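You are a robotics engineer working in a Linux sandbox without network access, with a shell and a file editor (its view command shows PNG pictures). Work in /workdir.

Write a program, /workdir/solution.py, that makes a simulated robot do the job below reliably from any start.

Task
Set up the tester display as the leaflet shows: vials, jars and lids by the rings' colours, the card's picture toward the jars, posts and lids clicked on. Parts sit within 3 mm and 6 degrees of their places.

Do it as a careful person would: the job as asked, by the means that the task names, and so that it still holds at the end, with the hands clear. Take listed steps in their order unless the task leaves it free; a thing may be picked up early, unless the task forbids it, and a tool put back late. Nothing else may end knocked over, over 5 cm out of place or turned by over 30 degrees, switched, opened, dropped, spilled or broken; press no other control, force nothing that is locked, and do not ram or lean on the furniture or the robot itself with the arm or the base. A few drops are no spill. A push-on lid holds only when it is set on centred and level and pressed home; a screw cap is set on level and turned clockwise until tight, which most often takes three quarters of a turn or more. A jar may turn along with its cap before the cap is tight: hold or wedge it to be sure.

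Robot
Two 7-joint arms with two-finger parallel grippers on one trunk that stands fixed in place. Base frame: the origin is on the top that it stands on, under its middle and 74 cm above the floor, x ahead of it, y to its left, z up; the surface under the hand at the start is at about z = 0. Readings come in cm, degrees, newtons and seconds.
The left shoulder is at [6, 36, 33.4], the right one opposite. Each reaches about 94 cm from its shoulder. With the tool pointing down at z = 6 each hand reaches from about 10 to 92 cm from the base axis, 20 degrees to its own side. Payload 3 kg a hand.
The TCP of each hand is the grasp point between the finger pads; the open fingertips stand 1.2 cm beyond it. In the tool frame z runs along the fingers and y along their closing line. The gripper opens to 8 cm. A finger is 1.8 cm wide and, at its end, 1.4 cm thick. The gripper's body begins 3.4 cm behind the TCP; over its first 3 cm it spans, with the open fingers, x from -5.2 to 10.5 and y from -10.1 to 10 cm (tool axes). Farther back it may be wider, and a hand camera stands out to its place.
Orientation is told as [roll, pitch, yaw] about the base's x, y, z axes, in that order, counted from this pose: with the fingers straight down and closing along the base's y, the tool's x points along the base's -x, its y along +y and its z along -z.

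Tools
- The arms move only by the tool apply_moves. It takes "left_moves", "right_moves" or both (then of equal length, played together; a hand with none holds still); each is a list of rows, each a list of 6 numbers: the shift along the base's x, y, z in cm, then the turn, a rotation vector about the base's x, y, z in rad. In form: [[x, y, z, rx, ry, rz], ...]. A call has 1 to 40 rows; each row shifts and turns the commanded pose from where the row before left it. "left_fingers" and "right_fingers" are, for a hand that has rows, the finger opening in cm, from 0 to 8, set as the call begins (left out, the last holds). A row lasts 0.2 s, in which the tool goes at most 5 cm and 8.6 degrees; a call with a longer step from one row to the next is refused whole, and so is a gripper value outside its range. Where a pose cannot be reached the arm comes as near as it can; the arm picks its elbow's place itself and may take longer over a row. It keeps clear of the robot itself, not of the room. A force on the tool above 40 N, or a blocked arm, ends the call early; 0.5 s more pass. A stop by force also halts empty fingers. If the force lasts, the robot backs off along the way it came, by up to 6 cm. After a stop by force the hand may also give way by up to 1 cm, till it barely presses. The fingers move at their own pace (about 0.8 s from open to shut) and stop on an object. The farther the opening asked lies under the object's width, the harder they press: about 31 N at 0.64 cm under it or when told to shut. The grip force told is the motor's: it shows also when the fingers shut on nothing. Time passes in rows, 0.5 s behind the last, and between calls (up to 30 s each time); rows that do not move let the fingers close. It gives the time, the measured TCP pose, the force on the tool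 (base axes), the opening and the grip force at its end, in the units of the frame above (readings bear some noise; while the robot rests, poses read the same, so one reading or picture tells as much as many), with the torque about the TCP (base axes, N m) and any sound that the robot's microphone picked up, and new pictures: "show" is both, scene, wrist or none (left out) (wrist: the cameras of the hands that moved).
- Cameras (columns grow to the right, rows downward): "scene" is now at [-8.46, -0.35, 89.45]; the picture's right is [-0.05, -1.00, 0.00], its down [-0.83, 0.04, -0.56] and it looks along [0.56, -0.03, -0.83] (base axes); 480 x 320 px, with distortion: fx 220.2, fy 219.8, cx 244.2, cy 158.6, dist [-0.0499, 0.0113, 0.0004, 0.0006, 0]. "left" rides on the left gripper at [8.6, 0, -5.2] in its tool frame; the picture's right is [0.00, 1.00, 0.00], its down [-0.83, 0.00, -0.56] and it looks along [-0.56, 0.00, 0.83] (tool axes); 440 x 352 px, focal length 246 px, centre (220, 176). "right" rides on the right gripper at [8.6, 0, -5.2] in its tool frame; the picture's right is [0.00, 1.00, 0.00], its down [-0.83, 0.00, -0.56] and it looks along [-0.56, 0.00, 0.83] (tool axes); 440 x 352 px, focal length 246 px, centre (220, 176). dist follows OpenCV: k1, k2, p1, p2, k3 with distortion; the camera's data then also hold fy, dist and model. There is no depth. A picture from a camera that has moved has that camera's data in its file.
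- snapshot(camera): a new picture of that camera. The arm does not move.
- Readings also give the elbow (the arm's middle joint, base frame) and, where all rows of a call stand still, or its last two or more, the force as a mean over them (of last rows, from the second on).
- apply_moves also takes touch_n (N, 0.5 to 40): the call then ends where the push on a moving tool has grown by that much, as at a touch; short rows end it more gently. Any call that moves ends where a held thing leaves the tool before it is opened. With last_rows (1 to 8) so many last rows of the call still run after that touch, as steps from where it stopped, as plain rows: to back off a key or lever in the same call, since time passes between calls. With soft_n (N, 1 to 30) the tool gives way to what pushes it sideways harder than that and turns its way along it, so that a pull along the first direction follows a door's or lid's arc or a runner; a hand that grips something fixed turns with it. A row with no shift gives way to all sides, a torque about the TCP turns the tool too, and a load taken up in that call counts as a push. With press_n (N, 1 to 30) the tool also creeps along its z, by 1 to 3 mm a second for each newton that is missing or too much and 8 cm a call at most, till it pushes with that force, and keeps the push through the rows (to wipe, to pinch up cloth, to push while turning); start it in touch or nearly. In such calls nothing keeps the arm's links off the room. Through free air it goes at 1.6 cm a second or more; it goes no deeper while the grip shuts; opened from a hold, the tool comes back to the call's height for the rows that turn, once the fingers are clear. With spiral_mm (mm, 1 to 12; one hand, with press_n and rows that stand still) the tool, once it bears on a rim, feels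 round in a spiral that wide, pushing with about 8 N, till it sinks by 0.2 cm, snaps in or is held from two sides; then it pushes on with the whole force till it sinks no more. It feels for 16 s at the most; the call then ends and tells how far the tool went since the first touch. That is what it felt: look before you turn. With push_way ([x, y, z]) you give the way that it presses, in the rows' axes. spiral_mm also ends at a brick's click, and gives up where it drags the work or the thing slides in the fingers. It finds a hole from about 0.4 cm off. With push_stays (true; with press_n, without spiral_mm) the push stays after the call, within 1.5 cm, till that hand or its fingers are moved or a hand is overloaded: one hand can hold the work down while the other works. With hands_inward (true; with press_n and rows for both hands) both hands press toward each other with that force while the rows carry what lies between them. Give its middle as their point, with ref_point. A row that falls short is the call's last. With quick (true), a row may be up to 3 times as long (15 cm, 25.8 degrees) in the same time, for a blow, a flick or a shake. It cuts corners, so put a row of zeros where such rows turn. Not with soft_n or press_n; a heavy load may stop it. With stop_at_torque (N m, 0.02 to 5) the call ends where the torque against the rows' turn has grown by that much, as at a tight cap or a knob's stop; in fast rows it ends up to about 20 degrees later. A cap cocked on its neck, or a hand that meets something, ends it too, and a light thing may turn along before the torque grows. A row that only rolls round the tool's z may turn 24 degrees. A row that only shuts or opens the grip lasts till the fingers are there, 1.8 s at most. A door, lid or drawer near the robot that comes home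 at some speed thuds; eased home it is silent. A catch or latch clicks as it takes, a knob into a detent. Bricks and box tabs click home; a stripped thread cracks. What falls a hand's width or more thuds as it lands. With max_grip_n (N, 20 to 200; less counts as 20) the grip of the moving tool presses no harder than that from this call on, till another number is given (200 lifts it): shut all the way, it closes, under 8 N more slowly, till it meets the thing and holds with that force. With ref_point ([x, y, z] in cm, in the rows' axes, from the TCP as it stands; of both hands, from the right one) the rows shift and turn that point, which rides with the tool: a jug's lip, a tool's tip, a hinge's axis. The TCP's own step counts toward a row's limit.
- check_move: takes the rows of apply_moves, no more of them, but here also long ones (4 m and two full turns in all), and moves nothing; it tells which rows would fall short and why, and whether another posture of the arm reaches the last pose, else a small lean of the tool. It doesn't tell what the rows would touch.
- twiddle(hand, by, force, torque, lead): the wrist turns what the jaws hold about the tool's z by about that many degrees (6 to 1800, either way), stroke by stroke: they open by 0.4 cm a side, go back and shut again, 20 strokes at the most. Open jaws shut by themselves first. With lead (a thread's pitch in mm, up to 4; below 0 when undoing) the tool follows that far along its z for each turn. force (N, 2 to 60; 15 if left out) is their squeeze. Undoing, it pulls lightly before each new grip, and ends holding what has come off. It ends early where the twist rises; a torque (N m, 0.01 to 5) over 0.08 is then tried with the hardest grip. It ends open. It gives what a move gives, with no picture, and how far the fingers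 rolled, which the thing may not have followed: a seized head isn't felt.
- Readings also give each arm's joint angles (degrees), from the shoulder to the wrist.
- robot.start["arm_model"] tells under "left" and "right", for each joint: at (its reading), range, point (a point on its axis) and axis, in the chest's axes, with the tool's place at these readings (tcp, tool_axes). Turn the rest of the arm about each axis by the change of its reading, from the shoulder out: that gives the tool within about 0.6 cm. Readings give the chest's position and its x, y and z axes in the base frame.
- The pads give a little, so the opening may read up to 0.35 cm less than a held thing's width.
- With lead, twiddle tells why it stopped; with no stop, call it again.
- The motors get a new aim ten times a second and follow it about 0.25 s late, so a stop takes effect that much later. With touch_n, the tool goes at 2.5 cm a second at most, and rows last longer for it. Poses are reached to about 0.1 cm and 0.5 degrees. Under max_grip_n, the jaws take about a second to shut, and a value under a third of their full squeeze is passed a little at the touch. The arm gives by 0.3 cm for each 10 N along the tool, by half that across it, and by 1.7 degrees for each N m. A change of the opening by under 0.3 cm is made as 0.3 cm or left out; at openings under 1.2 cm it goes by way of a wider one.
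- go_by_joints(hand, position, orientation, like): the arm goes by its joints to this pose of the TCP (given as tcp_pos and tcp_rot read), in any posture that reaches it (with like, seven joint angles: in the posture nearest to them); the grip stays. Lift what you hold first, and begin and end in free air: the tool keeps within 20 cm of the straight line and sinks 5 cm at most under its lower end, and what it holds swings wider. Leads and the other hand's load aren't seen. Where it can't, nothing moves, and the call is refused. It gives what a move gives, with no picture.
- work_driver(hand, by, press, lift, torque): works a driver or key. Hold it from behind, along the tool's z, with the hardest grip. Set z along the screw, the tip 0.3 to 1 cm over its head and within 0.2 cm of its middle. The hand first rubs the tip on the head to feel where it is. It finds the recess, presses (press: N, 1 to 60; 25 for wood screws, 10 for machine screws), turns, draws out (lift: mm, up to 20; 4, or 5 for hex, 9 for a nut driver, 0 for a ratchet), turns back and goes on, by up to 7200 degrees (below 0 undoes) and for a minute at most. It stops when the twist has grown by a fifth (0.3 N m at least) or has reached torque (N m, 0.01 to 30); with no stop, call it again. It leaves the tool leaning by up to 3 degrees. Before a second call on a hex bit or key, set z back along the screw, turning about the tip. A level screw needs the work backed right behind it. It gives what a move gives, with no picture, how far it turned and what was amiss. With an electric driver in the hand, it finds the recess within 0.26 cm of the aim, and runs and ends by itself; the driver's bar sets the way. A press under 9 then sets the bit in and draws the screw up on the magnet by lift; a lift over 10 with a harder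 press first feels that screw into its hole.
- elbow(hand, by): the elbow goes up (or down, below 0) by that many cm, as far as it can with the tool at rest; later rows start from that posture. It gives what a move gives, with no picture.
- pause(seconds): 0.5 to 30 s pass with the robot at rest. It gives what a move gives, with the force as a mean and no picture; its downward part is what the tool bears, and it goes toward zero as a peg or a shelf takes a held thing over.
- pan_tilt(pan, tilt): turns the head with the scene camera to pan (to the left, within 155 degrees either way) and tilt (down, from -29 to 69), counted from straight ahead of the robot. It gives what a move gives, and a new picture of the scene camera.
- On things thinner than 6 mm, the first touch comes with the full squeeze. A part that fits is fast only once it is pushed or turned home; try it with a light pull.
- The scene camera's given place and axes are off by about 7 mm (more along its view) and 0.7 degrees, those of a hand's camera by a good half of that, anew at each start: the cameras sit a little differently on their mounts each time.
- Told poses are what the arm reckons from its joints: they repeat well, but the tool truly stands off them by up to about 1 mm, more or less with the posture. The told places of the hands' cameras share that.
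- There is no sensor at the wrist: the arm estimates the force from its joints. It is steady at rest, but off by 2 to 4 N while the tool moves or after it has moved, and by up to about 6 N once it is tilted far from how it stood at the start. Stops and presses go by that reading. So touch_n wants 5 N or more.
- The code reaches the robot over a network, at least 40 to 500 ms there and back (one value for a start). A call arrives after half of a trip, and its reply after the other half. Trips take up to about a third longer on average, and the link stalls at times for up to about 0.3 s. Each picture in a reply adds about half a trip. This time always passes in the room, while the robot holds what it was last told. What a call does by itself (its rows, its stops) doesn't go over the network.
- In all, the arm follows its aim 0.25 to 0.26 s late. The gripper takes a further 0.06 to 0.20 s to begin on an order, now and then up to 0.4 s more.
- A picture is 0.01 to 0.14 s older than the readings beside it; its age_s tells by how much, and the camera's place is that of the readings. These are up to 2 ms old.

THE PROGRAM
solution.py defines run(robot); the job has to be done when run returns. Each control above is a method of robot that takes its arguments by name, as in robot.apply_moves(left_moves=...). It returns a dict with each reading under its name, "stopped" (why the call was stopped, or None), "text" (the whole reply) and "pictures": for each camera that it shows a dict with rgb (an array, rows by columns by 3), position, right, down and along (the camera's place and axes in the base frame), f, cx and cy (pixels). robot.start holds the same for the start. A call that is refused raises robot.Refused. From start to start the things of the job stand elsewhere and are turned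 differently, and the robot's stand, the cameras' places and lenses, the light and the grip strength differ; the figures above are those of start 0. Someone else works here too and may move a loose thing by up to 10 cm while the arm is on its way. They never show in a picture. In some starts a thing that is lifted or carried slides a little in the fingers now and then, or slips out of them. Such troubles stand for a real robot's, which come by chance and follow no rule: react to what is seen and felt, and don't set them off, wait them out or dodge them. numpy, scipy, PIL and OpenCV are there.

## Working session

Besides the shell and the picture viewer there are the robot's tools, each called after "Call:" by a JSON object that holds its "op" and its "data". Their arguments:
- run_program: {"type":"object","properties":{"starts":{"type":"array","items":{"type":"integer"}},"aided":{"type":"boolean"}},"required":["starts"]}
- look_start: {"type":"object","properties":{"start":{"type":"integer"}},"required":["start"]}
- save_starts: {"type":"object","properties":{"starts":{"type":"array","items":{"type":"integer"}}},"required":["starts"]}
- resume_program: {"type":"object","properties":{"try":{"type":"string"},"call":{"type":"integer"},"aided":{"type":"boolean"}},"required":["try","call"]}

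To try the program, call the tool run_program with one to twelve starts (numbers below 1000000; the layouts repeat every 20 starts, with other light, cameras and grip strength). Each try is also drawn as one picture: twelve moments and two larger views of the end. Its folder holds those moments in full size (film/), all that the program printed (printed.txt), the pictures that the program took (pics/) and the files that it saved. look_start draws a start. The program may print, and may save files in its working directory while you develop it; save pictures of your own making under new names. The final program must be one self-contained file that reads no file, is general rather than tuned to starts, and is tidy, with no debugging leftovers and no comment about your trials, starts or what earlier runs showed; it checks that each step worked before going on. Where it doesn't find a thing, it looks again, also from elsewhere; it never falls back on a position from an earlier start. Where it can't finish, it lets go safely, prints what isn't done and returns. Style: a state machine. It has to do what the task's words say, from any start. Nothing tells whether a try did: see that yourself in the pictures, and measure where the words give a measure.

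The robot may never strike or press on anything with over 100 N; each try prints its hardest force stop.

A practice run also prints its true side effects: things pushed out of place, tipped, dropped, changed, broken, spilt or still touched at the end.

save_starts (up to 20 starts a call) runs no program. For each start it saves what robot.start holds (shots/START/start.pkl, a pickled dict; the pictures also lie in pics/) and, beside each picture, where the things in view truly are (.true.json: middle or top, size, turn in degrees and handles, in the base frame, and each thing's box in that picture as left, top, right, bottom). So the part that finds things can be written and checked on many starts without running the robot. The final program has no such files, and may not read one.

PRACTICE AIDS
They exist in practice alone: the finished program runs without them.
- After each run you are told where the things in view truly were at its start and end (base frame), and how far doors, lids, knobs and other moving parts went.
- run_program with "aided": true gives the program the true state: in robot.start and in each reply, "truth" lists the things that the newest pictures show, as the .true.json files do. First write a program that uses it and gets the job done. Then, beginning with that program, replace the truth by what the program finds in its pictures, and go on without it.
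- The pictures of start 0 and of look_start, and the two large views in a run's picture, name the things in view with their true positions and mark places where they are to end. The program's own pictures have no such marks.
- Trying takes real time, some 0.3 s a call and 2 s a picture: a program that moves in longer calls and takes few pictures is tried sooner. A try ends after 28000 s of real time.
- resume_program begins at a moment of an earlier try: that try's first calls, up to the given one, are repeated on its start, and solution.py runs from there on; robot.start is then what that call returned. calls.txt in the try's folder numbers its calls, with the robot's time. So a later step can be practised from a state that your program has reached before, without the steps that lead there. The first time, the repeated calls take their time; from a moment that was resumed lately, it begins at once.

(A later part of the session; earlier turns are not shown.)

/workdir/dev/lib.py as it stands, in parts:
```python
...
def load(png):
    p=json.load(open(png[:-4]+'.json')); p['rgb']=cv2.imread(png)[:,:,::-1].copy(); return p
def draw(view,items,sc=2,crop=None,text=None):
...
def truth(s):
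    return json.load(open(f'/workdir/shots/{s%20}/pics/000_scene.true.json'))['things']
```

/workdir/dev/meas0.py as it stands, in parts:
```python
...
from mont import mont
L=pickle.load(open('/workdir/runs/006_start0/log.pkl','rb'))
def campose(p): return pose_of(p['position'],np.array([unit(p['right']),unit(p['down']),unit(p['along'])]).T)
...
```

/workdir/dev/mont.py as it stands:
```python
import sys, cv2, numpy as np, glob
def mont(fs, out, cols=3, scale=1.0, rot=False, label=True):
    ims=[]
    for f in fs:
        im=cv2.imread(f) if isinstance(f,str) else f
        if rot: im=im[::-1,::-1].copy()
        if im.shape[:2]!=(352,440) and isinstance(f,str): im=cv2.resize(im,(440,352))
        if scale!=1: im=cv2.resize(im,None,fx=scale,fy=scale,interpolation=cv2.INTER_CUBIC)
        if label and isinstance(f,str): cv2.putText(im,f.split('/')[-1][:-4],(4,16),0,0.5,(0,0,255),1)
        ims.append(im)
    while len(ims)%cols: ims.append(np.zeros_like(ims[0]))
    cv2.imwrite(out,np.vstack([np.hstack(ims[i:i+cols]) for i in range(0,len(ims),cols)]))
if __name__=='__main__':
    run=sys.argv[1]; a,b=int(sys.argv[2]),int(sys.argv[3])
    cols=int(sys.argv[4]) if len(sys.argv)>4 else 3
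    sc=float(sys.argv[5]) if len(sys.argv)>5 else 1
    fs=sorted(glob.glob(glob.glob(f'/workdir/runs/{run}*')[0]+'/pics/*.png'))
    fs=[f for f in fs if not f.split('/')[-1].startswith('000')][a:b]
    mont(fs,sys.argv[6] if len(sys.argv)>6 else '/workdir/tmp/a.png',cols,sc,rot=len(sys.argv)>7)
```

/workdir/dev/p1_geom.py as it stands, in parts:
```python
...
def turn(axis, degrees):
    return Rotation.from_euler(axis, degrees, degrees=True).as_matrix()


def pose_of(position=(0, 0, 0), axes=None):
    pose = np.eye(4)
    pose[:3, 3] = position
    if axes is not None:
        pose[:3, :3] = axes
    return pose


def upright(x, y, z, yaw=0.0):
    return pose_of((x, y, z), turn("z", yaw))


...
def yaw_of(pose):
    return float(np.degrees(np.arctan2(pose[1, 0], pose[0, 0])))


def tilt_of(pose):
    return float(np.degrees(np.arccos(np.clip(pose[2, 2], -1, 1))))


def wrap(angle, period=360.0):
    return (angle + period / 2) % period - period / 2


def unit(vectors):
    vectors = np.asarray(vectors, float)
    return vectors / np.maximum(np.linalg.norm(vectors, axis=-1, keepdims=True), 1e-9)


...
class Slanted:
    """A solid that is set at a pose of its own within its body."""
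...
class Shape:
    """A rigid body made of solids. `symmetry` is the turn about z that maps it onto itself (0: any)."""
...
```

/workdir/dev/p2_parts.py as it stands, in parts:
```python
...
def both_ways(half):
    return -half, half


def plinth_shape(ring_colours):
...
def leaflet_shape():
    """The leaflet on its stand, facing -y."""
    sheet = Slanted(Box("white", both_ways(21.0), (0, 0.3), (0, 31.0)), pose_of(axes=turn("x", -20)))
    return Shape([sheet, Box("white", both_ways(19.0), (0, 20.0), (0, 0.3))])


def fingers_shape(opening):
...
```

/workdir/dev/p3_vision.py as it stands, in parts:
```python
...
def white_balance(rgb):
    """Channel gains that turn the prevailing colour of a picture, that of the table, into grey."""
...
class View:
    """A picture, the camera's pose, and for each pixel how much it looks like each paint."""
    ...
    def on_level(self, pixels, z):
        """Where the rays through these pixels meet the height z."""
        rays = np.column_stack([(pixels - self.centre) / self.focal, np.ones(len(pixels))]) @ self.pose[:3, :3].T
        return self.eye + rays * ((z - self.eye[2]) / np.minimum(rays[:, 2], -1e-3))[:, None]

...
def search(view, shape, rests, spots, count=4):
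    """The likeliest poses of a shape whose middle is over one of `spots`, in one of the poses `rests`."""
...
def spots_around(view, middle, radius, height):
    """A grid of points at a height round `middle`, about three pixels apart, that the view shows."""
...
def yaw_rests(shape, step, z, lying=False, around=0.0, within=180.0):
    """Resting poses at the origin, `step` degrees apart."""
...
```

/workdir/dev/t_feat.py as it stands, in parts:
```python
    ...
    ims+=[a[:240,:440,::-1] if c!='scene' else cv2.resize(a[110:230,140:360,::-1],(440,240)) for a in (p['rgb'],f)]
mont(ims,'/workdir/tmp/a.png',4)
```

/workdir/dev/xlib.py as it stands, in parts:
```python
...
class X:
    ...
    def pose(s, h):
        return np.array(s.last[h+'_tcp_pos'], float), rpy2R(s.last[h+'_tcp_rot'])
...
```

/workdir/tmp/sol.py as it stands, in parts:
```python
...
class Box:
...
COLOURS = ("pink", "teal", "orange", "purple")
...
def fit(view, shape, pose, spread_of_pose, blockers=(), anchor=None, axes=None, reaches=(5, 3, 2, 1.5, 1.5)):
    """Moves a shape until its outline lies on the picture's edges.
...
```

View /workdir/start0/pics/000_scene.png

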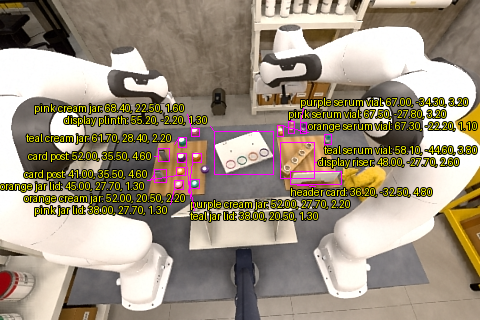

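```bash
cd /workdir; python3 - <<'E'
import sys; sys.path.insert(0,'dev')
from lib import *
L=pickle.load(open('runs/006_start0/log.pkl','rb'))
ims=[]
for i in [0,2,4,7,9,11,14,16,20,24,27,30]:
    im=np.ascontiguousarray(np.array(L[i]['pic']['rgb'],np.uint8)[:,:,::-1]); cv2.putText(im,str(i)+L[i]['tag'],(4,16),0,0.5,(0,0,255),1); ims.append(im)
mont(ims,'tmp/a.png',4)
for t in truth(0): print(t)
print(L[0]['pic'].keys())
E
```

```text
{'name': 'display plinth', 'centre': [55.2, -2.2, 1.3], 'size': [24.4, 17.6, 2.6], 'yaw': -70.0, 'tilt': 0, 'foot_top_z': [0.0, 2.6], 'box': [214, 131, 273, 174]}
{'name': 'display riser', 'centre': [48.0, -27.7, 2.6], 'size': [21.6, 4.4, 4.0], 'yaw': 134.0, 'tilt': 0, 'foot_top_z': [0.6, 4.6], 'box': [280, 142, 314, 178]}
{'name': 'header card', 'centre': [36.2, -32.5, 4.8], 'size': [20.0, 0.4, 8.4], 'yaw': 90.0, 'tilt': 0, 'foot_top_z': [0.6, 9.0], 'box': [290, 171, 341, 184]}
{'name': 'pink serum vial', 'centre': [67.5, -27.8, 3.2], 'size': [2.2, 2.2, 6.3], 'yaw': 174.0, 'tilt': 0, 'foot_top_z': [0.0, 6.3], 'box': [288, 121, 294, 133]}
{'name': 'pink cream jar', 'centre': [68.4, 22.5, 1.6], 'size': [3.8, 3.8, 3.1], 'yaw': -172.0, 'tilt': 0, 'foot_top_z': [0.0, 3.1], 'box': [191, 128, 199, 136]}
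{'name': 'teal serum vial', 'centre': [58.1, -44.6, 3.8], 'size': [2.2, 2.2, 6.3], 'yaw': -179.0, 'tilt': 0, 'foot_top_z': [0.6, 6.9], 'box': [324, 134, 331, 144]}
{'name': 'teal cream jar', 'centre': [61.7, 28.4, 2.2], 'size': [3.8, 3.8, 3.1], 'yaw': -111.0, 'tilt': 0, 'foot_top_z': [0.6, 3.7], 'box': [178, 137, 186, 147]}
{'name': 'orange serum vial', 'centre': [67.3, -22.2, 1.1], 'size': [2.2, 2.2, 6.3], 'yaw': 96.0, 'tilt': 90, 'foot_top_z': [-0.4, 2.6], 'box': [277, 125, 283, 136]}
{'name': 'orange cream jar', 'centre': [52.0, 20.5, 2.2], 'size': [3.8, 3.8, 3.1], 'yaw': 90.0, 'tilt': 0, 'foot_top_z': [0.6, 3.7], 'box': [192, 153, 201, 162]}
{'name': 'purple serum vial', 'centre': [67.0, -34.3, 3.2], 'size': [2.2, 2.2, 6.3], 'yaw': -44.0, 'tilt': 0, 'foot_top_z': [0.0, 6.3], 'box': [300, 122, 306, 133]}
{'name': 'purple cream jar', 'centre': [52.0, 27.7, 2.2], 'size': [3.8, 3.8, 3.1], 'yaw': 90.0, 'tilt': 0, 'foot_top_z': [0.6, 3.7], 'box': [177, 153, 186, 162]}
{'name': 'card post', 'centre': [41.0, 35.5, 4.6], 'size': [2.6, 1.8, 8.0], 'yaw': 90.0, 'tilt': 0, 'foot_top_z': [0.6, 8.6], 'box': [154, 169, 166, 182]}
{'name': 'card post', 'centre': [52.0, 35.5, 4.6], 'size': [2.6, 1.8, 8.0], 'yaw': 90.0, 'tilt': 0, 'foot_top_z': [0.6, 8.6], 'box': [158, 148, 169, 161]}
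{'name': 'pink jar lid', 'centre': [38.0, 27.7, 1.3], 'size': [3.8, 3.8, 1.3], 'yaw': 90.0, 'tilt': 0, 'foot_top_z': [0.6, 1.9], 'box': [174, 180, 183, 189]}
{'name': 'teal jar lid', 'centre': [38.0, 20.5, 1.3], 'size': [3.8, 3.8, 1.3], 'yaw': 90.0, 'tilt': 0, 'foot_top_z': [0.6, 1.9], 'box': [190, 179, 199, 188]}
{'name': 'orange jar lid', 'centre': [45.0, 27.7, 1.3], 'size': [3.8, 3.8, 1.3], 'yaw': 90.0, 'tilt': 0, 'foot_top_z': [0.6, 1.9], 'box': [176, 167, 185, 175]}
dict_keys(['position', 'right', 'down', 'along', 'f', 'cx', 'cy', 'age_s', 'rgb'])
```

View /workdir/tmp/a.png

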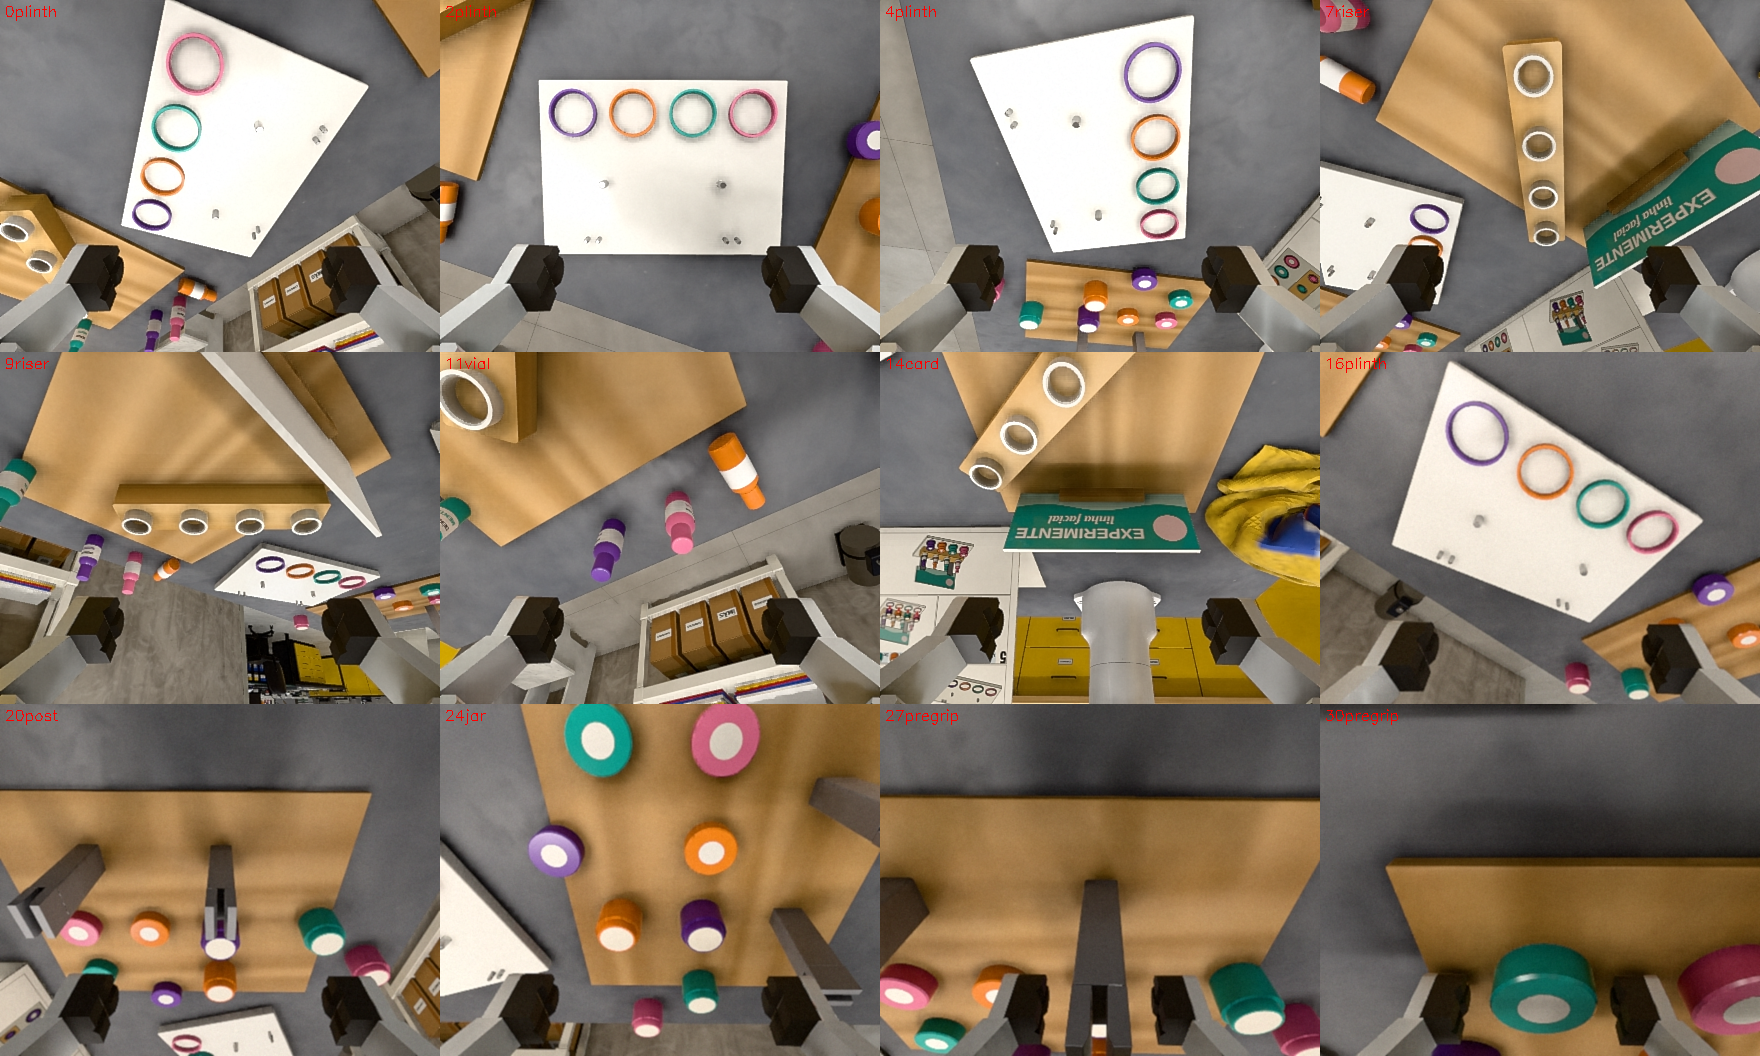

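```bash
cd /workdir; cat > dev/t_fit.py <<'E'
import sys; sys.path.insert(0,'dev')
from lib import *
L=pickle.load(open('runs/006_start0/log.pkl','rb'))
G={'right':white_balance(np.array(L[0]['pic']['rgb'])),'left':white_balance(np.array(L[16]['pic']['rgb']))}
print(G)
M={'right':pose_of((-.15,.39,.35),Rotation.from_rotvec((-.007,-.001,-.007)).as_matrix()),'left':pose_of((-.12,-.24,.6),Rotation.from_rotvec((.013,.002,-.013)).as_matrix())}
def view(i,mount=True):
    e=L[i]; v=View(e['pic'],G[e['cam']],M[e['cam']] if mount else None)
    p,R=e[e['cam']]; v.blockers=[(fingers_shape(e['gap']),pose_of(p,R))]
    return v
if __name__=='__main__':
    P=plinth_shape(COLOURS); ims=[]
    for i in [0,1,2,3,4,5,6,16,17,18,19,9]:
        v=view(i); t=time.time()
        m=fit(v,P,upright(55.16+.3,-2.21-.3,0,-69.74+2),np.array([1,1,.05,.2,.2,5]))
        print(i,m.pose[:3,3],round(yaw_of(m.pose),2),round(tilt_of(m.pose),2),round(m.quality,2),round(m.in_view,2),round(time.time()-t,3))
        ims.append(draw(v,[(P,m.pose)],1))
    mont(ims,'tmp/a.png',4)
E
python3 dev/t_fit.py
```

```text
{'right': array([1.01, 1.02, 1.  ]), 'left': array([1.  , 1.03, 1.04])}
0 [55.18 -2.16 -0.01] -69.69 0.02 0.72 1.0 0.072
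1 [55.11 -2.22 -0.04] -69.74 0.15 0.8 1.0 0.088
2 [55.16 -2.22 -0.02] -69.75 0.13 0.9 0.97 0.075
3 [55.11 -2.25 -0.08] -69.75 0.13 0.92 1.0 0.066
4 [55.2  -2.27 -0.  ] -69.76 0.02 0.92 1.0 0.066
5 [55.21 -2.23  0.02] -69.72 0.13 0.58 1.0 0.069
6 [55.17 -2.32 -0.01] -69.73 0.09 0.78 1.0 0.061
16 [55.06 -2.15 -0.05] -69.64 0.3 0.95 1.0 0.076
17 [55.09 -2.13 -0.03] -69.66 0.21 0.64 0.97 0.074
18 [55.17 -2.2  -0.02] -69.69 0.24 0.4 1.0 0.071
19 [55.09 -2.15 -0.04] -69.69 0.1 0.58 1.0 0.062
9 [54.86 -2.31 -0.02] -69.73 0.02 0.78 0.98 0.049
```

View /workdir/tmp/a.png

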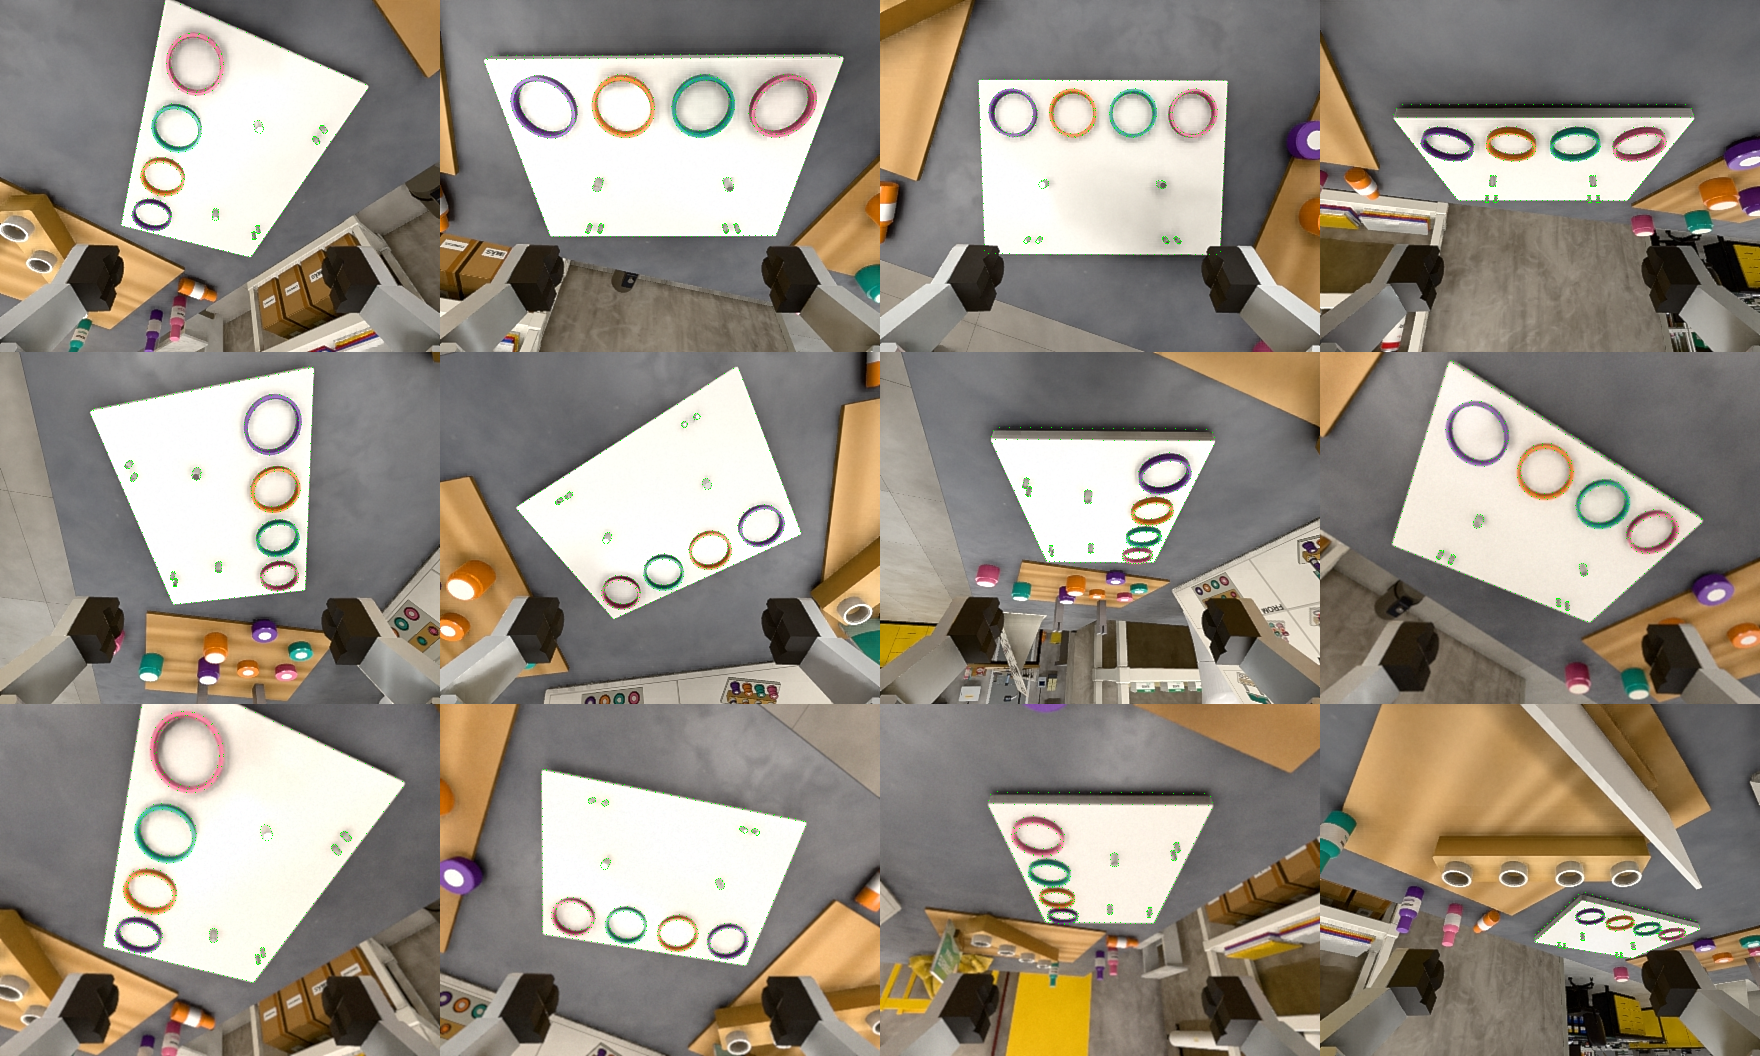

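```bash
cd /workdir; python3 - <<'E'
import pickle, numpy as np
for s in range(20):
    d=pickle.load(open(f'shots/{s}/start.pkl','rb'))
    if s==0:
        print(d.keys()); 
        import pprint; pprint.pprint(d['arm_model'],width=200)
    print(s,d['left_tcp_pos'],d['left_tcp_rot'],d['left_joint angles'],'|',d['right_tcp_pos'],d['right_tcp_rot'],d['right_joint angles'],d.get('chest position'),d.get('head pan, tilt'), np.round(d['pictures']['scene']['position'],0))
E
```

```text
dict_keys(['stopped', 'text', 't', 'left_tcp_pos', 'left_tcp_rot', 'left_wrist_force', 'left_wrist_torque', 'left_finger_gap', 'left_finger_force', 'left_joint angles', 'left_elbow', 'right_tcp_pos', 'right_tcp_rot', 'right_wrist_force', 'right_wrist_torque', 'right_finger_gap', 'right_finger_force', 'right_joint angles', 'right_elbow', 'chest position', 'chest axes', 'head pan, tilt', 'pictures', 'arm_model'])
{'left': {'at': [1.24, 0.82, 0.77, 130.24, -0.06, 48.98, 2.03],
          'axis': [[0.0, 0.0, -1.0], [0.0217, 0.9998, 0.0], [-0.0144, 0.0003, -0.9999], [0.0352, 0.9994, -0.0002], [-0.7535, 0.0266, 0.6569], [0.0358, 0.9994, 0.0006], [0.0008, -0.0006, 1.0]],
          'point': [[6.0, 36.0, 0.0], [6.0, 36.0, 0.0], [6.45, 35.99, 31.6], [14.7, 35.7, 31.48], [49.05, 34.49, 12.47], [49.05, 34.49, 12.47], [57.83, 34.18, 1.77]],
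          'range': [[-164.0, 164.0], [-99.0, 99.0], [-164.0, 164.0], [6.0, 174.0], [-164.0, 164.0], [-33.0, 179.0], [-209.0, 119.0]],
          'slides': [False, False, False, False, False, False, False],
          'tcp': [57.83, 34.19, -8.23],
          'tool_axes': [[-1.0, 0.0004, 0.0008], [0.0004, 1.0, 0.0006], [-0.0008, 0.0006, -1.0]]},
 'right': {'at': [12.75, 10.48, 5.81, 113.36, -1.28, 56.26, 19.09],
           'axis': [[0.0, 0.0, 1.0], [-0.2207, 0.9753, 0.0], [0.1774, 0.0401, 0.9833], [-0.3166, 0.9484, 0.0184], [0.7851, 0.2728, -0.556], [-0.3284, 0.9445, -0.0002], [-0.0006, -0.0004, -1.0]],
           'point': [[6.0, -36.0, 0.0], [6.0, -36.0, 0.0], [11.61, -34.73, 31.08], [19.29, -32.14, 29.58], [53.84, -20.33, 15.09], [53.84, -20.33, 15.09], [62.14, -17.44, 4.38]],
           'range': [[-164.0, 164.0], [-99.0, 99.0], [-164.0, 164.0], [6.0, 174.0], [-164.0, 164.0], [-33.0, 179.0], [-209.0, 119.0]],
           'slides': [False, False, False, False, False, False, False],
           'tcp': [62.14, -17.45, -5.62],
           'tool_axes': [[-1.0, -0.0014, 0.0006], [-0.0014, 1.0, -0.0004], [-0.0006, -0.0004, -1.0]]}}
0 [57.82, 34.18, 25.15] [0.0, 0.0, 0.0] [1.2, 0.8, 0.8, 130.2, -0.1, 49.0, 2.0] | [62.13, -17.45, 27.8] [0.0, 0.0, 0.1] [12.7, 10.5, 5.8, 113.4, -1.3, 56.3, 19.1] [-0.02, 0.0, 33.4] [-2.7, 56.1] [-8. -0. 89.]
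1 [61.13, 31.52, 32.76] [0.0, 0.0, 0.0] [4.2, 1.2, 0.4, 117.8, 0.0, 61.1, 4.6] | [54.33, -22.1, 25.19] [0.0, 0.0, 0.1] [11.7, -1.7, 4.4, 133.3, 0.1, 48.4, 15.8] [-0.01, 0.0, 33.4] [2.7, 57.1] [-9.  0. 89.]
2 [54.65, 28.8, 28.79] [0.0, 0.0, 0.0] [5.0, -6.5, 3.3, 133.1, 0.5, 53.5, 8.1] | [53.58, -11.36, 30.22] [0.0, 0.0, 0.0] [22.9, -0.3, 4.5, 123.4, 0.0, 56.8, 27.4] [-0.02, -0.01, 33.41] [3.6, 56.3] [-8.  0. 89.]
3 [54.69, 26.76, 28.64] [0.0, 0.0, 0.0] [5.7, -5.7, 5.0, 132.4, 0.6, 53.3, 10.3] | [64.84, -22.99, 30.07] [0.0, 0.0, 0.0] [6.7, 11.0, 6.1, 109.1, -1.4, 59.9, 13.4] [-0.01, 0.02, 33.41] [-18.4, 53.5] [-9. -2. 90.]
4 [56.02, 19.43, 24.22] [0.1, 0.0, -0.2] [13.8, 2.9, 4.6, 129.2, -0.4, 47.9, 18.5] | [59.87, -28.03, 30.63] [0.0, 0.0, 0.0] [3.5, 1.0, 4.9, 121.3, -0.1, 57.7, 8.5] [-0.0, -0.0, 33.4] [-12.7, 55.5] [-9. -2. 90.]
5 [43.83, 34.81, 31.88] [0.0, 0.0, 0.0] [1.7, -29.2, 0.1, 149.7, 0.0, 59.5, 1.7] | [57.2, -9.95, 24.33] [0.0, 0.0, 0.0] [23.3, 10.3, 3.8, 119.1, -0.9, 50.6, 27.6] [0.01, 0.0, 33.4] [8.5, 56.7] [-9.  1. 89.]
6 [52.0, 39.45, 30.72] [-0.1, 0.1, 0.0] [-4.8, -13.1, 0.5, 137.1, 0.2, 56.1, -4.4] | [50.35, -11.19, 25.78] [0.0, 0.0, -0.1] [23.8, -1.4, 5.4, 132.0, 0.2, 49.4, 29.1] [0.0, -0.0, 33.41] [-1.5, 57.6] [-9. -0. 89.]
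7 [55.39, 25.54, 26.94] [0.0, 0.0, 0.0] [7.3, -2.9, 4.6, 131.9, 0.3, 51.1, 11.8] | [56.65, -21.76, 24.18] [0.0, 0.0, 0.0] [11.2, 2.9, 4.5, 129.3, -0.3, 47.9, 16.0] [0.01, -0.01, 33.4] [-2.2, 54.7] [-8. -0. 90.]
8 [49.73, 29.3, 30.24] [0.0, 0.0, 0.0] [4.7, -16.2, 3.8, 140.9, 1.3, 55.2, 7.6] | [50.44, -14.06, 25.03] [0.1, 0.1, -0.4] [21.0, -2.7, 5.2, 134.7, 0.5, 48.0, 26.2] [0.0, -0.0, 33.39] [1.6, 56.4] [-8.  0. 89.]
9 [52.15, 44.21, 29.95] [0.0, 0.0, 0.0] [-10.5, -11.3, 0.4, 136.4, 0.1, 54.9, -10.2] | [63.17, -13.2, 33.58] [0.0, 0.0, 0.0] [16.8, 11.6, 5.4, 103.0, -1.2, 65.5, 22.6] [-0.0, -0.0, 33.4] [-1.4, 57.0] [-9. -0. 89.]
10 [47.99, 22.68, 27.66] [0.0, 0.1, 0.0] [-8.7, -15.8, 25.9, 143.0, 8.8, 51.7, 10.8] | [49.6, -16.74, 33.15] [0.0, 0.0, 0.0] [16.8, -12.1, 6.8, 132.1, 1.6, 59.9, 22.6] [-0.01, -0.01, 33.38] [-7.3, 56.3] [-9. -1. 89.]
11 [53.4, 25.53, 29.58] [0.0, -0.1, 0.0] [6.5, -8.3, 5.8, 133.7, 1.0, 54.4, 11.7] | [63.36, -28.74, 27.64] [0.0, 0.0, 0.1] [4.5, 8.4, 2.8, 116.4, -0.5, 55.3, 7.5] [-0.02, -0.02, 33.4] [-10.9, 55.2] [-8. -1. 90.]
12 [56.88, 32.32, 24.77] [0.0, 0.0, 0.0] [3.9, -0.2, 0.2, 132.2, 0.0, 48.0, 4.1] | [48.6, -17.92, 34.36] [0.0, 0.0, 0.0] [14.1, -15.2, 8.4, 133.4, 2.5, 61.7, 21.0] [-0.0, 0.01, 33.39] [-1.0, 55.3] [-8. -0. 89.]
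13 [52.83, 26.15, 32.34] [0.0, -0.1, 0.0] [5.5, -11.3, 6.2, 132.6, 1.4, 58.6, 10.8] | [57.04, -26.57, 28.82] [0.0, 0.0, 0.0] [6.2, -2.0, 4.2, 127.8, 0.2, 54.3, 10.4] [0.01, -0.01, 33.39] [-0.4, 55.0] [-8. -0. 90.]
14 [57.55, 26.76, 30.57] [0.0, -0.1, 0.1] [4.6, -2.5, 5.5, 125.6, 0.2, 56.9, 10.1] | [65.38, -18.26, 31.41] [0.0, 0.0, 0.1] [12.4, 13.2, 4.6, 103.9, -1.2, 62.9, 17.3] [-0.02, -0.01, 33.4] [-4.7, 56.1] [-8. -1. 89.]
15 [50.24, 44.5, 27.65] [0.0, 0.1, -0.2] [-10.9, -12.5, 0.0, 141.4, 0.0, 51.2, -11.1] | [63.13, -4.39, 24.67] [0.0, 0.0, 0.0] [25.4, 22.8, 4.1, 100.3, -1.9, 57.1, 30.1] [0.01, -0.01, 33.39] [12.2, 56.6] [-9.  2. 89.]
16 [59.69, 27.34, 30.63] [0.0, 0.0, 0.0] [4.8, 0.9, 4.4, 121.4, -0.1, 57.7, 9.3] | [64.88, -20.24, 29.32] [0.0, 0.0, 0.0] [10.4, 12.6, 4.9, 108.1, -1.2, 59.4, 15.8] [-0.01, 0.0, 33.4] [-5.1, 54.7] [-8. -1. 90.]
17 [56.45, 36.46, 24.15] [0.0, 0.0, 0.0] [-1.4, -0.5, 0.8, 133.6, 0.0, 46.9, -0.5] | [58.3, -13.13, 29.45] [0.0, 0.0, 0.0] [19.0, 6.0, 4.7, 116.7, -0.6, 57.3, 24.0] [0.01, 0.0, 33.41] [-3.5, 56.0] [-8. -0. 89.]
18 [48.04, 28.72, 27.73] [0.0, 0.0, 0.0] [6.3, -16.8, 3.5, 145.5, 1.3, 51.2, 8.8] | [58.64, -16.32, 24.13] [0.0, 0.0, 0.0] [16.1, 8.5, 4.5, 121.9, -0.9, 49.6, 21.1] [0.01, 0.0, 33.4] [-0.6, 60.3] [-9. -0. 89.]
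19 [64.03, 20.24, 24.3] [0.0, 0.1, 0.0] [9.4, 14.6, 6.1, 113.1, -1.9, 52.5, 16.5] | [49.79, -28.07, 26.79] [0.0, 0.0, 0.0] [5.1, -12.7, 5.1, 143.1, 1.5, 49.7, 9.2] [-0.02, 0.0, 33.39] [-3.2, 55.2] [-8. -0. 90.]
```

```bash
cd /workdir; python3 - <<'E'
import sys; sys.path.insert(0,'dev')
from lib import *
ims=[]
for s in [1,3,6,9,12,18]:
    im=cv2.imread(f'shots/{s}/pics/000_scene.png')[60:290,80:420]; im=cv2.resize(im,None,fx=1.8,fy=1.8,interpolation=cv2.INTER_CUBIC); cv2.putText(im,str(s),(4,16),0,0.6,(0,0,255),2); ims.append(im)
mont(ims,'tmp/a.png',3)
E
```

```text
(no output)
```

View /workdir/tmp/a.png

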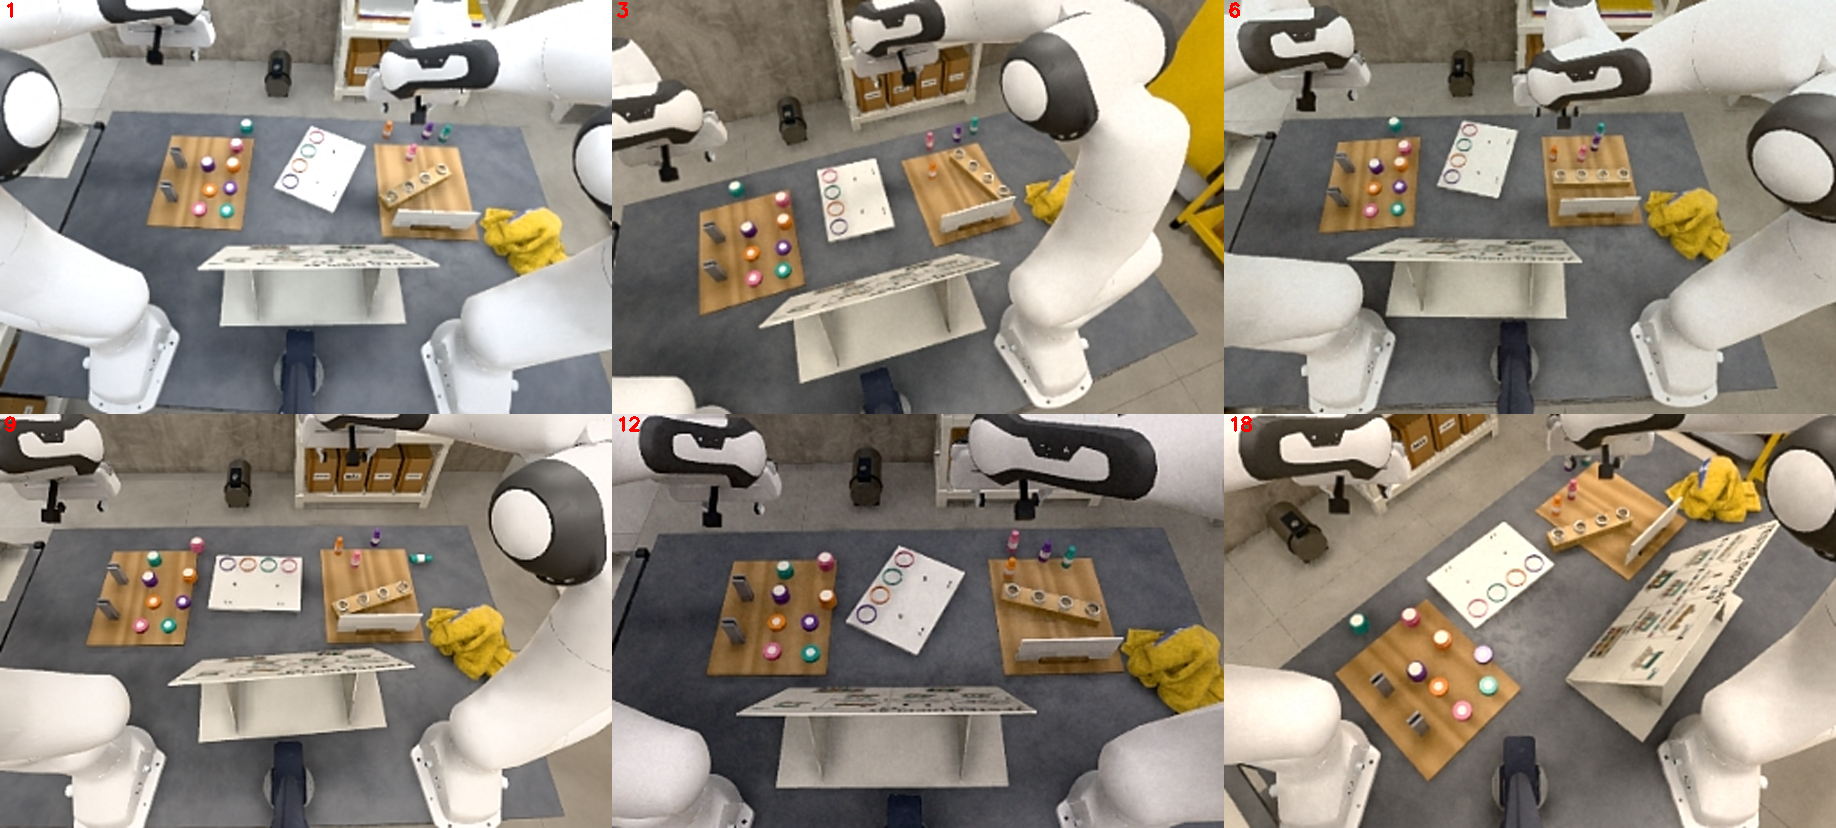

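```bash
cd /workdir; python3 - <<'E'
import sys; sys.path.insert(0,'dev')
from lib import *
ims=[]
for s,box in [(12,(130,190,340,290)),(18,(240,100,380,260))]:
    p=load(f'shots/{s}/pics/000_scene.png'); v=View(p,np.ones(3))
    im=(np.sqrt(v.linear)*255).astype(np.uint8)[box[1]:box[3],box[0]:box[2],::-1]
    sc=5
    im=cv2.resize(im,None,fx=sc,fy=sc,interpolation=cv2.INTER_CUBIC)
    cv2.imwrite(f'tmp/l{s}.png',im)
E
```

```text
(no output)
```

View /workdir/tmp/l12.png

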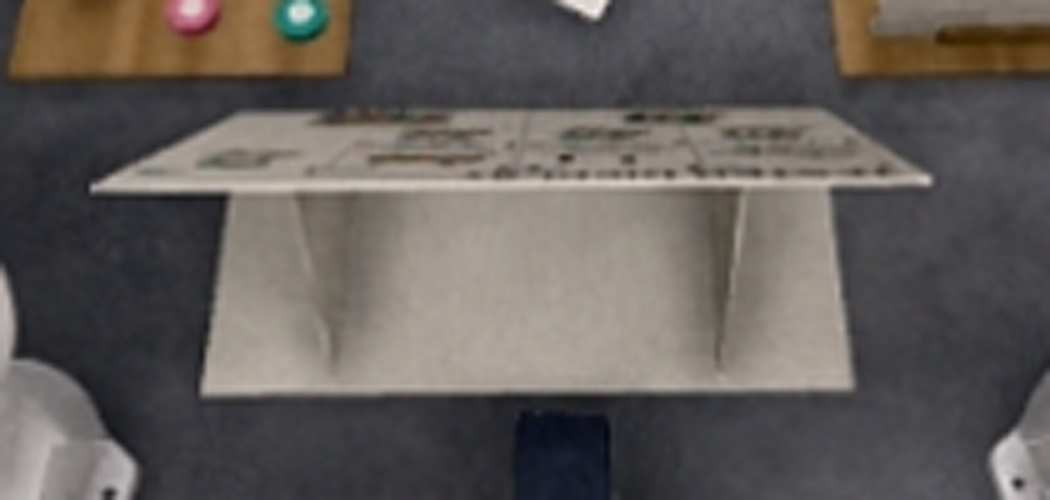

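View /workdir/tmp/l18.png

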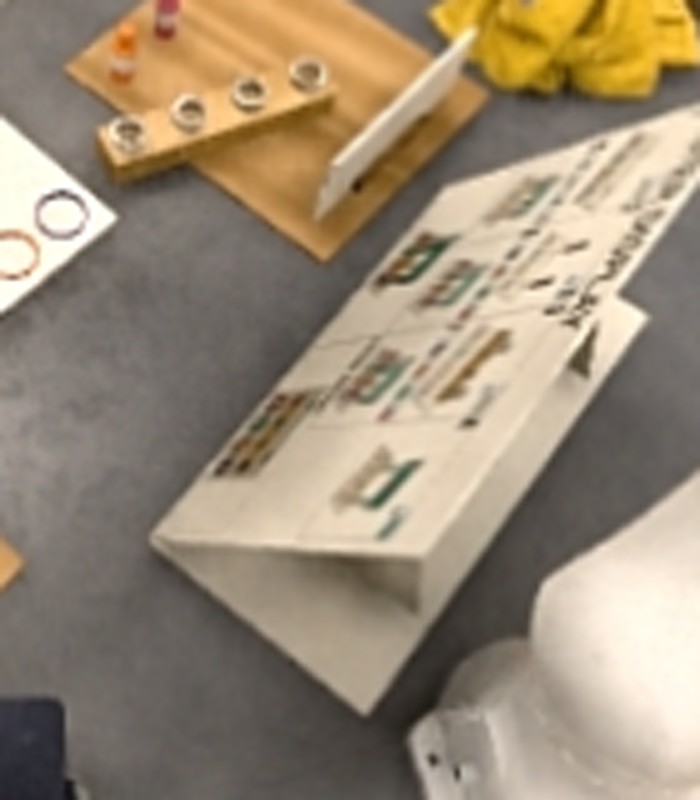

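```bash
cd /workdir; python3 - <<'E'
import sys; sys.path.insert(0,'dev')
from lib import *
for s,box,pts in [(12,(130,190),dict(bl=(238,113),br=(822,109),pl=(201,396),pr=(855,389),tl=(90,189),tr=(934,181))),(18,(240,100),dict(bl=(148,539),br=(443,187),pl=(365,716),pr=(651,314),tl=(421,555)))]:
    v=View(load(f'shots/{s}/pics/000_scene.png'),np.ones(3))
    px={k:(np.array(u)+.5)/5-.5+box for k,u in pts.items()}
    W={k:v.on_level(px[k][None],0.0)[0] for k in ('bl','br','pl','pr')}
    print(W,np.linalg.norm(W['bl']-W['br']),np.linalg.norm(W['pl']-W['pr']),np.linalg.norm(W['pl']-W['bl']))
    ex=unit(W['br']-W['bl']); ey=unit(W['pl']-W['bl'])
    for z in (26,27,28,29,30,31):
        print(z,[ ((v.on_level(px[k][None],z)[0]-W['bl'])@np.array([ex,ey]).T) for k in ('tl','tr') if k in px])
E
```

```text
{'bl': array([30.55, 22.97,  0.  ]), 'br': array([ 30.15, -18.79,   0.  ]), 'pl': array([11.45, 22.92,  0.  ]), 'pr': array([ 11.16, -18.52,   0.  ])} 41.753271593618244 41.43870861332239 19.10256411869565
26 [array([ 0.13, 15.13]), array([41.5 , 15.53])]
27 [array([ 0.49, 15.5 ]), array([41.21, 15.89])]
28 [array([ 0.86, 15.88]), array([40.93, 16.26])]
29 [array([ 1.23, 16.25]), array([40.64, 16.63])]
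30 [array([ 1.6 , 16.62]), array([40.36, 17.  ])]
31 [array([ 1.97, 17.  ]), array([40.07, 17.36])]
{'bl': array([20.84, -9.69,  0.  ]), 'br': array([ 51.74, -36.77,   0.  ]), 'pl': array([  8.2 , -23.76,   0.  ]), 'pr': array([ 39.23, -51.36,   0.  ])} 41.08422463345076 41.52720483516997 18.918400514941748
26 [array([ 0.07, 14.8 ])]
27 [array([-0.38, 14.77])]
28 [array([-0.84, 14.74])]
29 [array([-1.3 , 14.71])]
30 [array([-1.76, 14.67])]
31 [array([-2.22, 14.64])]
```

```bash
cd /workdir; python3 - <<'E'
import re
s=open('dev/p2_parts.py').read()
s=s.replace('''    sheet = Slanted(Box("white", both_ways(21.0), (0, 0.3), (0, 31.0)), pose_of(axes=turn("x", -20)))
    return Shape([sheet, Box("white", both_ways(19.0), (0, 20.0), (0, 0.3))])''','''    sheet = Slanted(Box("white", both_ways(20.8), (0, 0.3), (0, 30.0)), pose_of(axes=turn("x", -30)))
    return Shape([sheet, Box("white", both_ways(20.8), (0, 19.0), (0, 0.3))])''')
open('dev/p2_parts.py','w').write(s)
E
cat > dev/t_scene.py <<'E'
import sys; sys.path.insert(0,'dev')
from lib import *
P=plinth_shape(COLOURS); LF=leaflet_shape()
PB=Shape(P.solids[:1],180)
ims=[]
for s in range(20):
    p=load(f'shots/{s}/pics/000_scene.png'); v=View(p,white_balance(p['rgb'][100:300,120:360]))
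    T={t['name']:t for t in truth(s)}
    t0=time.time()
    spots=spots_around(v,(45,0),40,0.7)
    c=search(v,PB,yaw_rests(PB,8,0),spots)
    ms=[fit(v,PB,q,np.array([2,2,.5,.7,.7,8])) for q in c]
    m=max(ms,key=lambda m:m.quality*m.in_view)
    t1=time.time()
    spots=spots_around(v,(25,0),40,10)
    c=search(v,LF,yaw_rests(LF,5,0),spots)
    ls=[fit(v,LF,q,np.array([2,2,.5,.7,.7,8])) for q in c]
    l=max(ls,key=lambda m:m.quality*m.in_view)
    tp=T['display plinth']
    print(s,'pl',m.pose[:2,3]-tp['centre'][:2],round(wrap(yaw_of(m.pose)-tp['yaw'],180),1),np.array([x.quality for x in ms]),round(t1-t0,1),'lf',l.pose[:3,3],round(yaw_of(l.pose)),np.array([x.quality for x in ls]),round(time.time()-t1,1))
    ims.append(draw(v,[(PB,m.pose),(LF,l.pose)],1)[60:300,80:420])
mont(ims,'tmp/a.png',5)
E
python3 dev/t_scene.py
```

```text
0 pl [-1.56 -5.05] -89.8 [0.87 0.89 0.67 0.57] 0.2 lf [ 42.11 -31.11   0.03] 90 [0.31 0.34 0.47 0.27] 1.1
1 pl [-1.04  0.2 ] -0.4 [0.99 0.7  0.58 0.57] 0.2 lf [29.01 -1.65  0.19] 94 [0.8  0.28 0.54 0.41] 0.9
2 pl [-0.23 -1.14] -0.1 [1.   0.85 0.86 0.5 ] 0.2 lf [28.99  6.37  1.11] 85 [0.4  0.87 0.56 0.26] 1.0
3 pl [-1.47 -0.84] -0.3 [0.92 0.63 0.64 0.51] 0.2 lf [32.22 -7.01 -0.04] 87 [0.28 0.54 0.28 0.41] 0.8
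4 pl [-0.87  0.8 ] -0.6 [0.91 0.47 0.61 0.51] 0.3 lf [28.39  4.   -0.17] 94 [0.88 0.24 0.27 0.26] 1.0
5 pl [-0.22 -0.9 ] 0.1 [1.   0.48 0.61 0.43] 0.2 lf [27.83  0.79  0.93] 93 [0.35 0.94 0.56 0.37] 1.0
6 pl [-1.29  0.73] -0.2 [1.   0.59 0.47 0.39] 0.2 lf [31.34 10.14  0.1 ] 95 [0.49 0.26 0.31 0.32] 0.9
7 pl [-0.49  0.69] 0.2 [1.   0.53 0.46 0.84] 0.2 lf [28.32  5.28  0.67] 85 [0.9  0.36 0.37 0.25] 0.9
8 pl [-0.68 -0.69] -0.0 [1.   0.55 0.56 0.64] 0.2 lf [28.24  5.65  0.77] 94 [0.9  0.46 0.25 0.28] 0.9
9 pl [0.37 0.73] -0.1 [0.89 0.83 0.54 0.55] 0.2 lf [30.14  0.8   1.16] 93 [0.87 0.5  0.46 0.41] 0.9
10 pl [0.15 0.63] -0.1 [0.89 0.6  0.46 0.51] 0.2 lf [31.45 -1.07  0.4 ] 94 [0.35 0.49 0.46 0.33] 1.0
11 pl [ 0.57 -0.03] -0.6 [1.   0.84 0.86 0.73] 0.2 lf [33.12  4.7  -0.05] 86 [0.55 0.24 0.34 0.34] 0.8
12 pl [ 0.08 -0.4 ] 0.3 [0.89 0.53 0.59 0.67] 0.3 lf [30.73  2.12 -0.89] 89 [0.93 0.51 0.22 0.52] 1.0
13 pl [-2.36 -0.89] 0.1 [0.98 0.57 0.64 0.45] 0.2 lf [29.23 -2.37  0.24] 91 [0.88 0.4  0.54 0.53] 0.9
14 pl [ 0.03 -0.43] -0.5 [0.9  0.59 0.69 0.44] 0.2 lf [28.83  0.59  0.03] 95 [0.89 0.32 0.35 0.47] 1.0
15 pl [ 1.29 -0.32] 0.2 [1.   0.86 0.58 0.71] 0.2 lf [65.05  5.55 -0.45] 91 [0.41 0.29 0.38 0.22] 0.9
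16 pl [-0.37 -0.84] -0.8 [0.92 0.66 0.57 0.46] 0.3 lf [63.97 -7.27  0.14] 91 [0.22 0.31 0.38 0.26] 1.0
17 pl [ 1.73 -0.45] -1.1 [0.88 0.6  0.61 0.58] 0.2 lf [32.75 -6.96  0.2 ] 95 [0.38 0.49 0.35 0.36] 1.0
18 pl [-1.13  0.11] 0.7 [1.   0.83 0.36 0.39] 0.2 lf [ 36.24 -23.16  -0.32] 139 [0.69 0.76 0.52 0.32] 1.0
19 pl [-1.3  -0.43] 0.6 [0.89 0.6  0.34 0.7 ] 0.2 lf [ 36.44 -29.08  -0.3 ] 107 [0.25 0.29 0.29 0.29] 0.9
```

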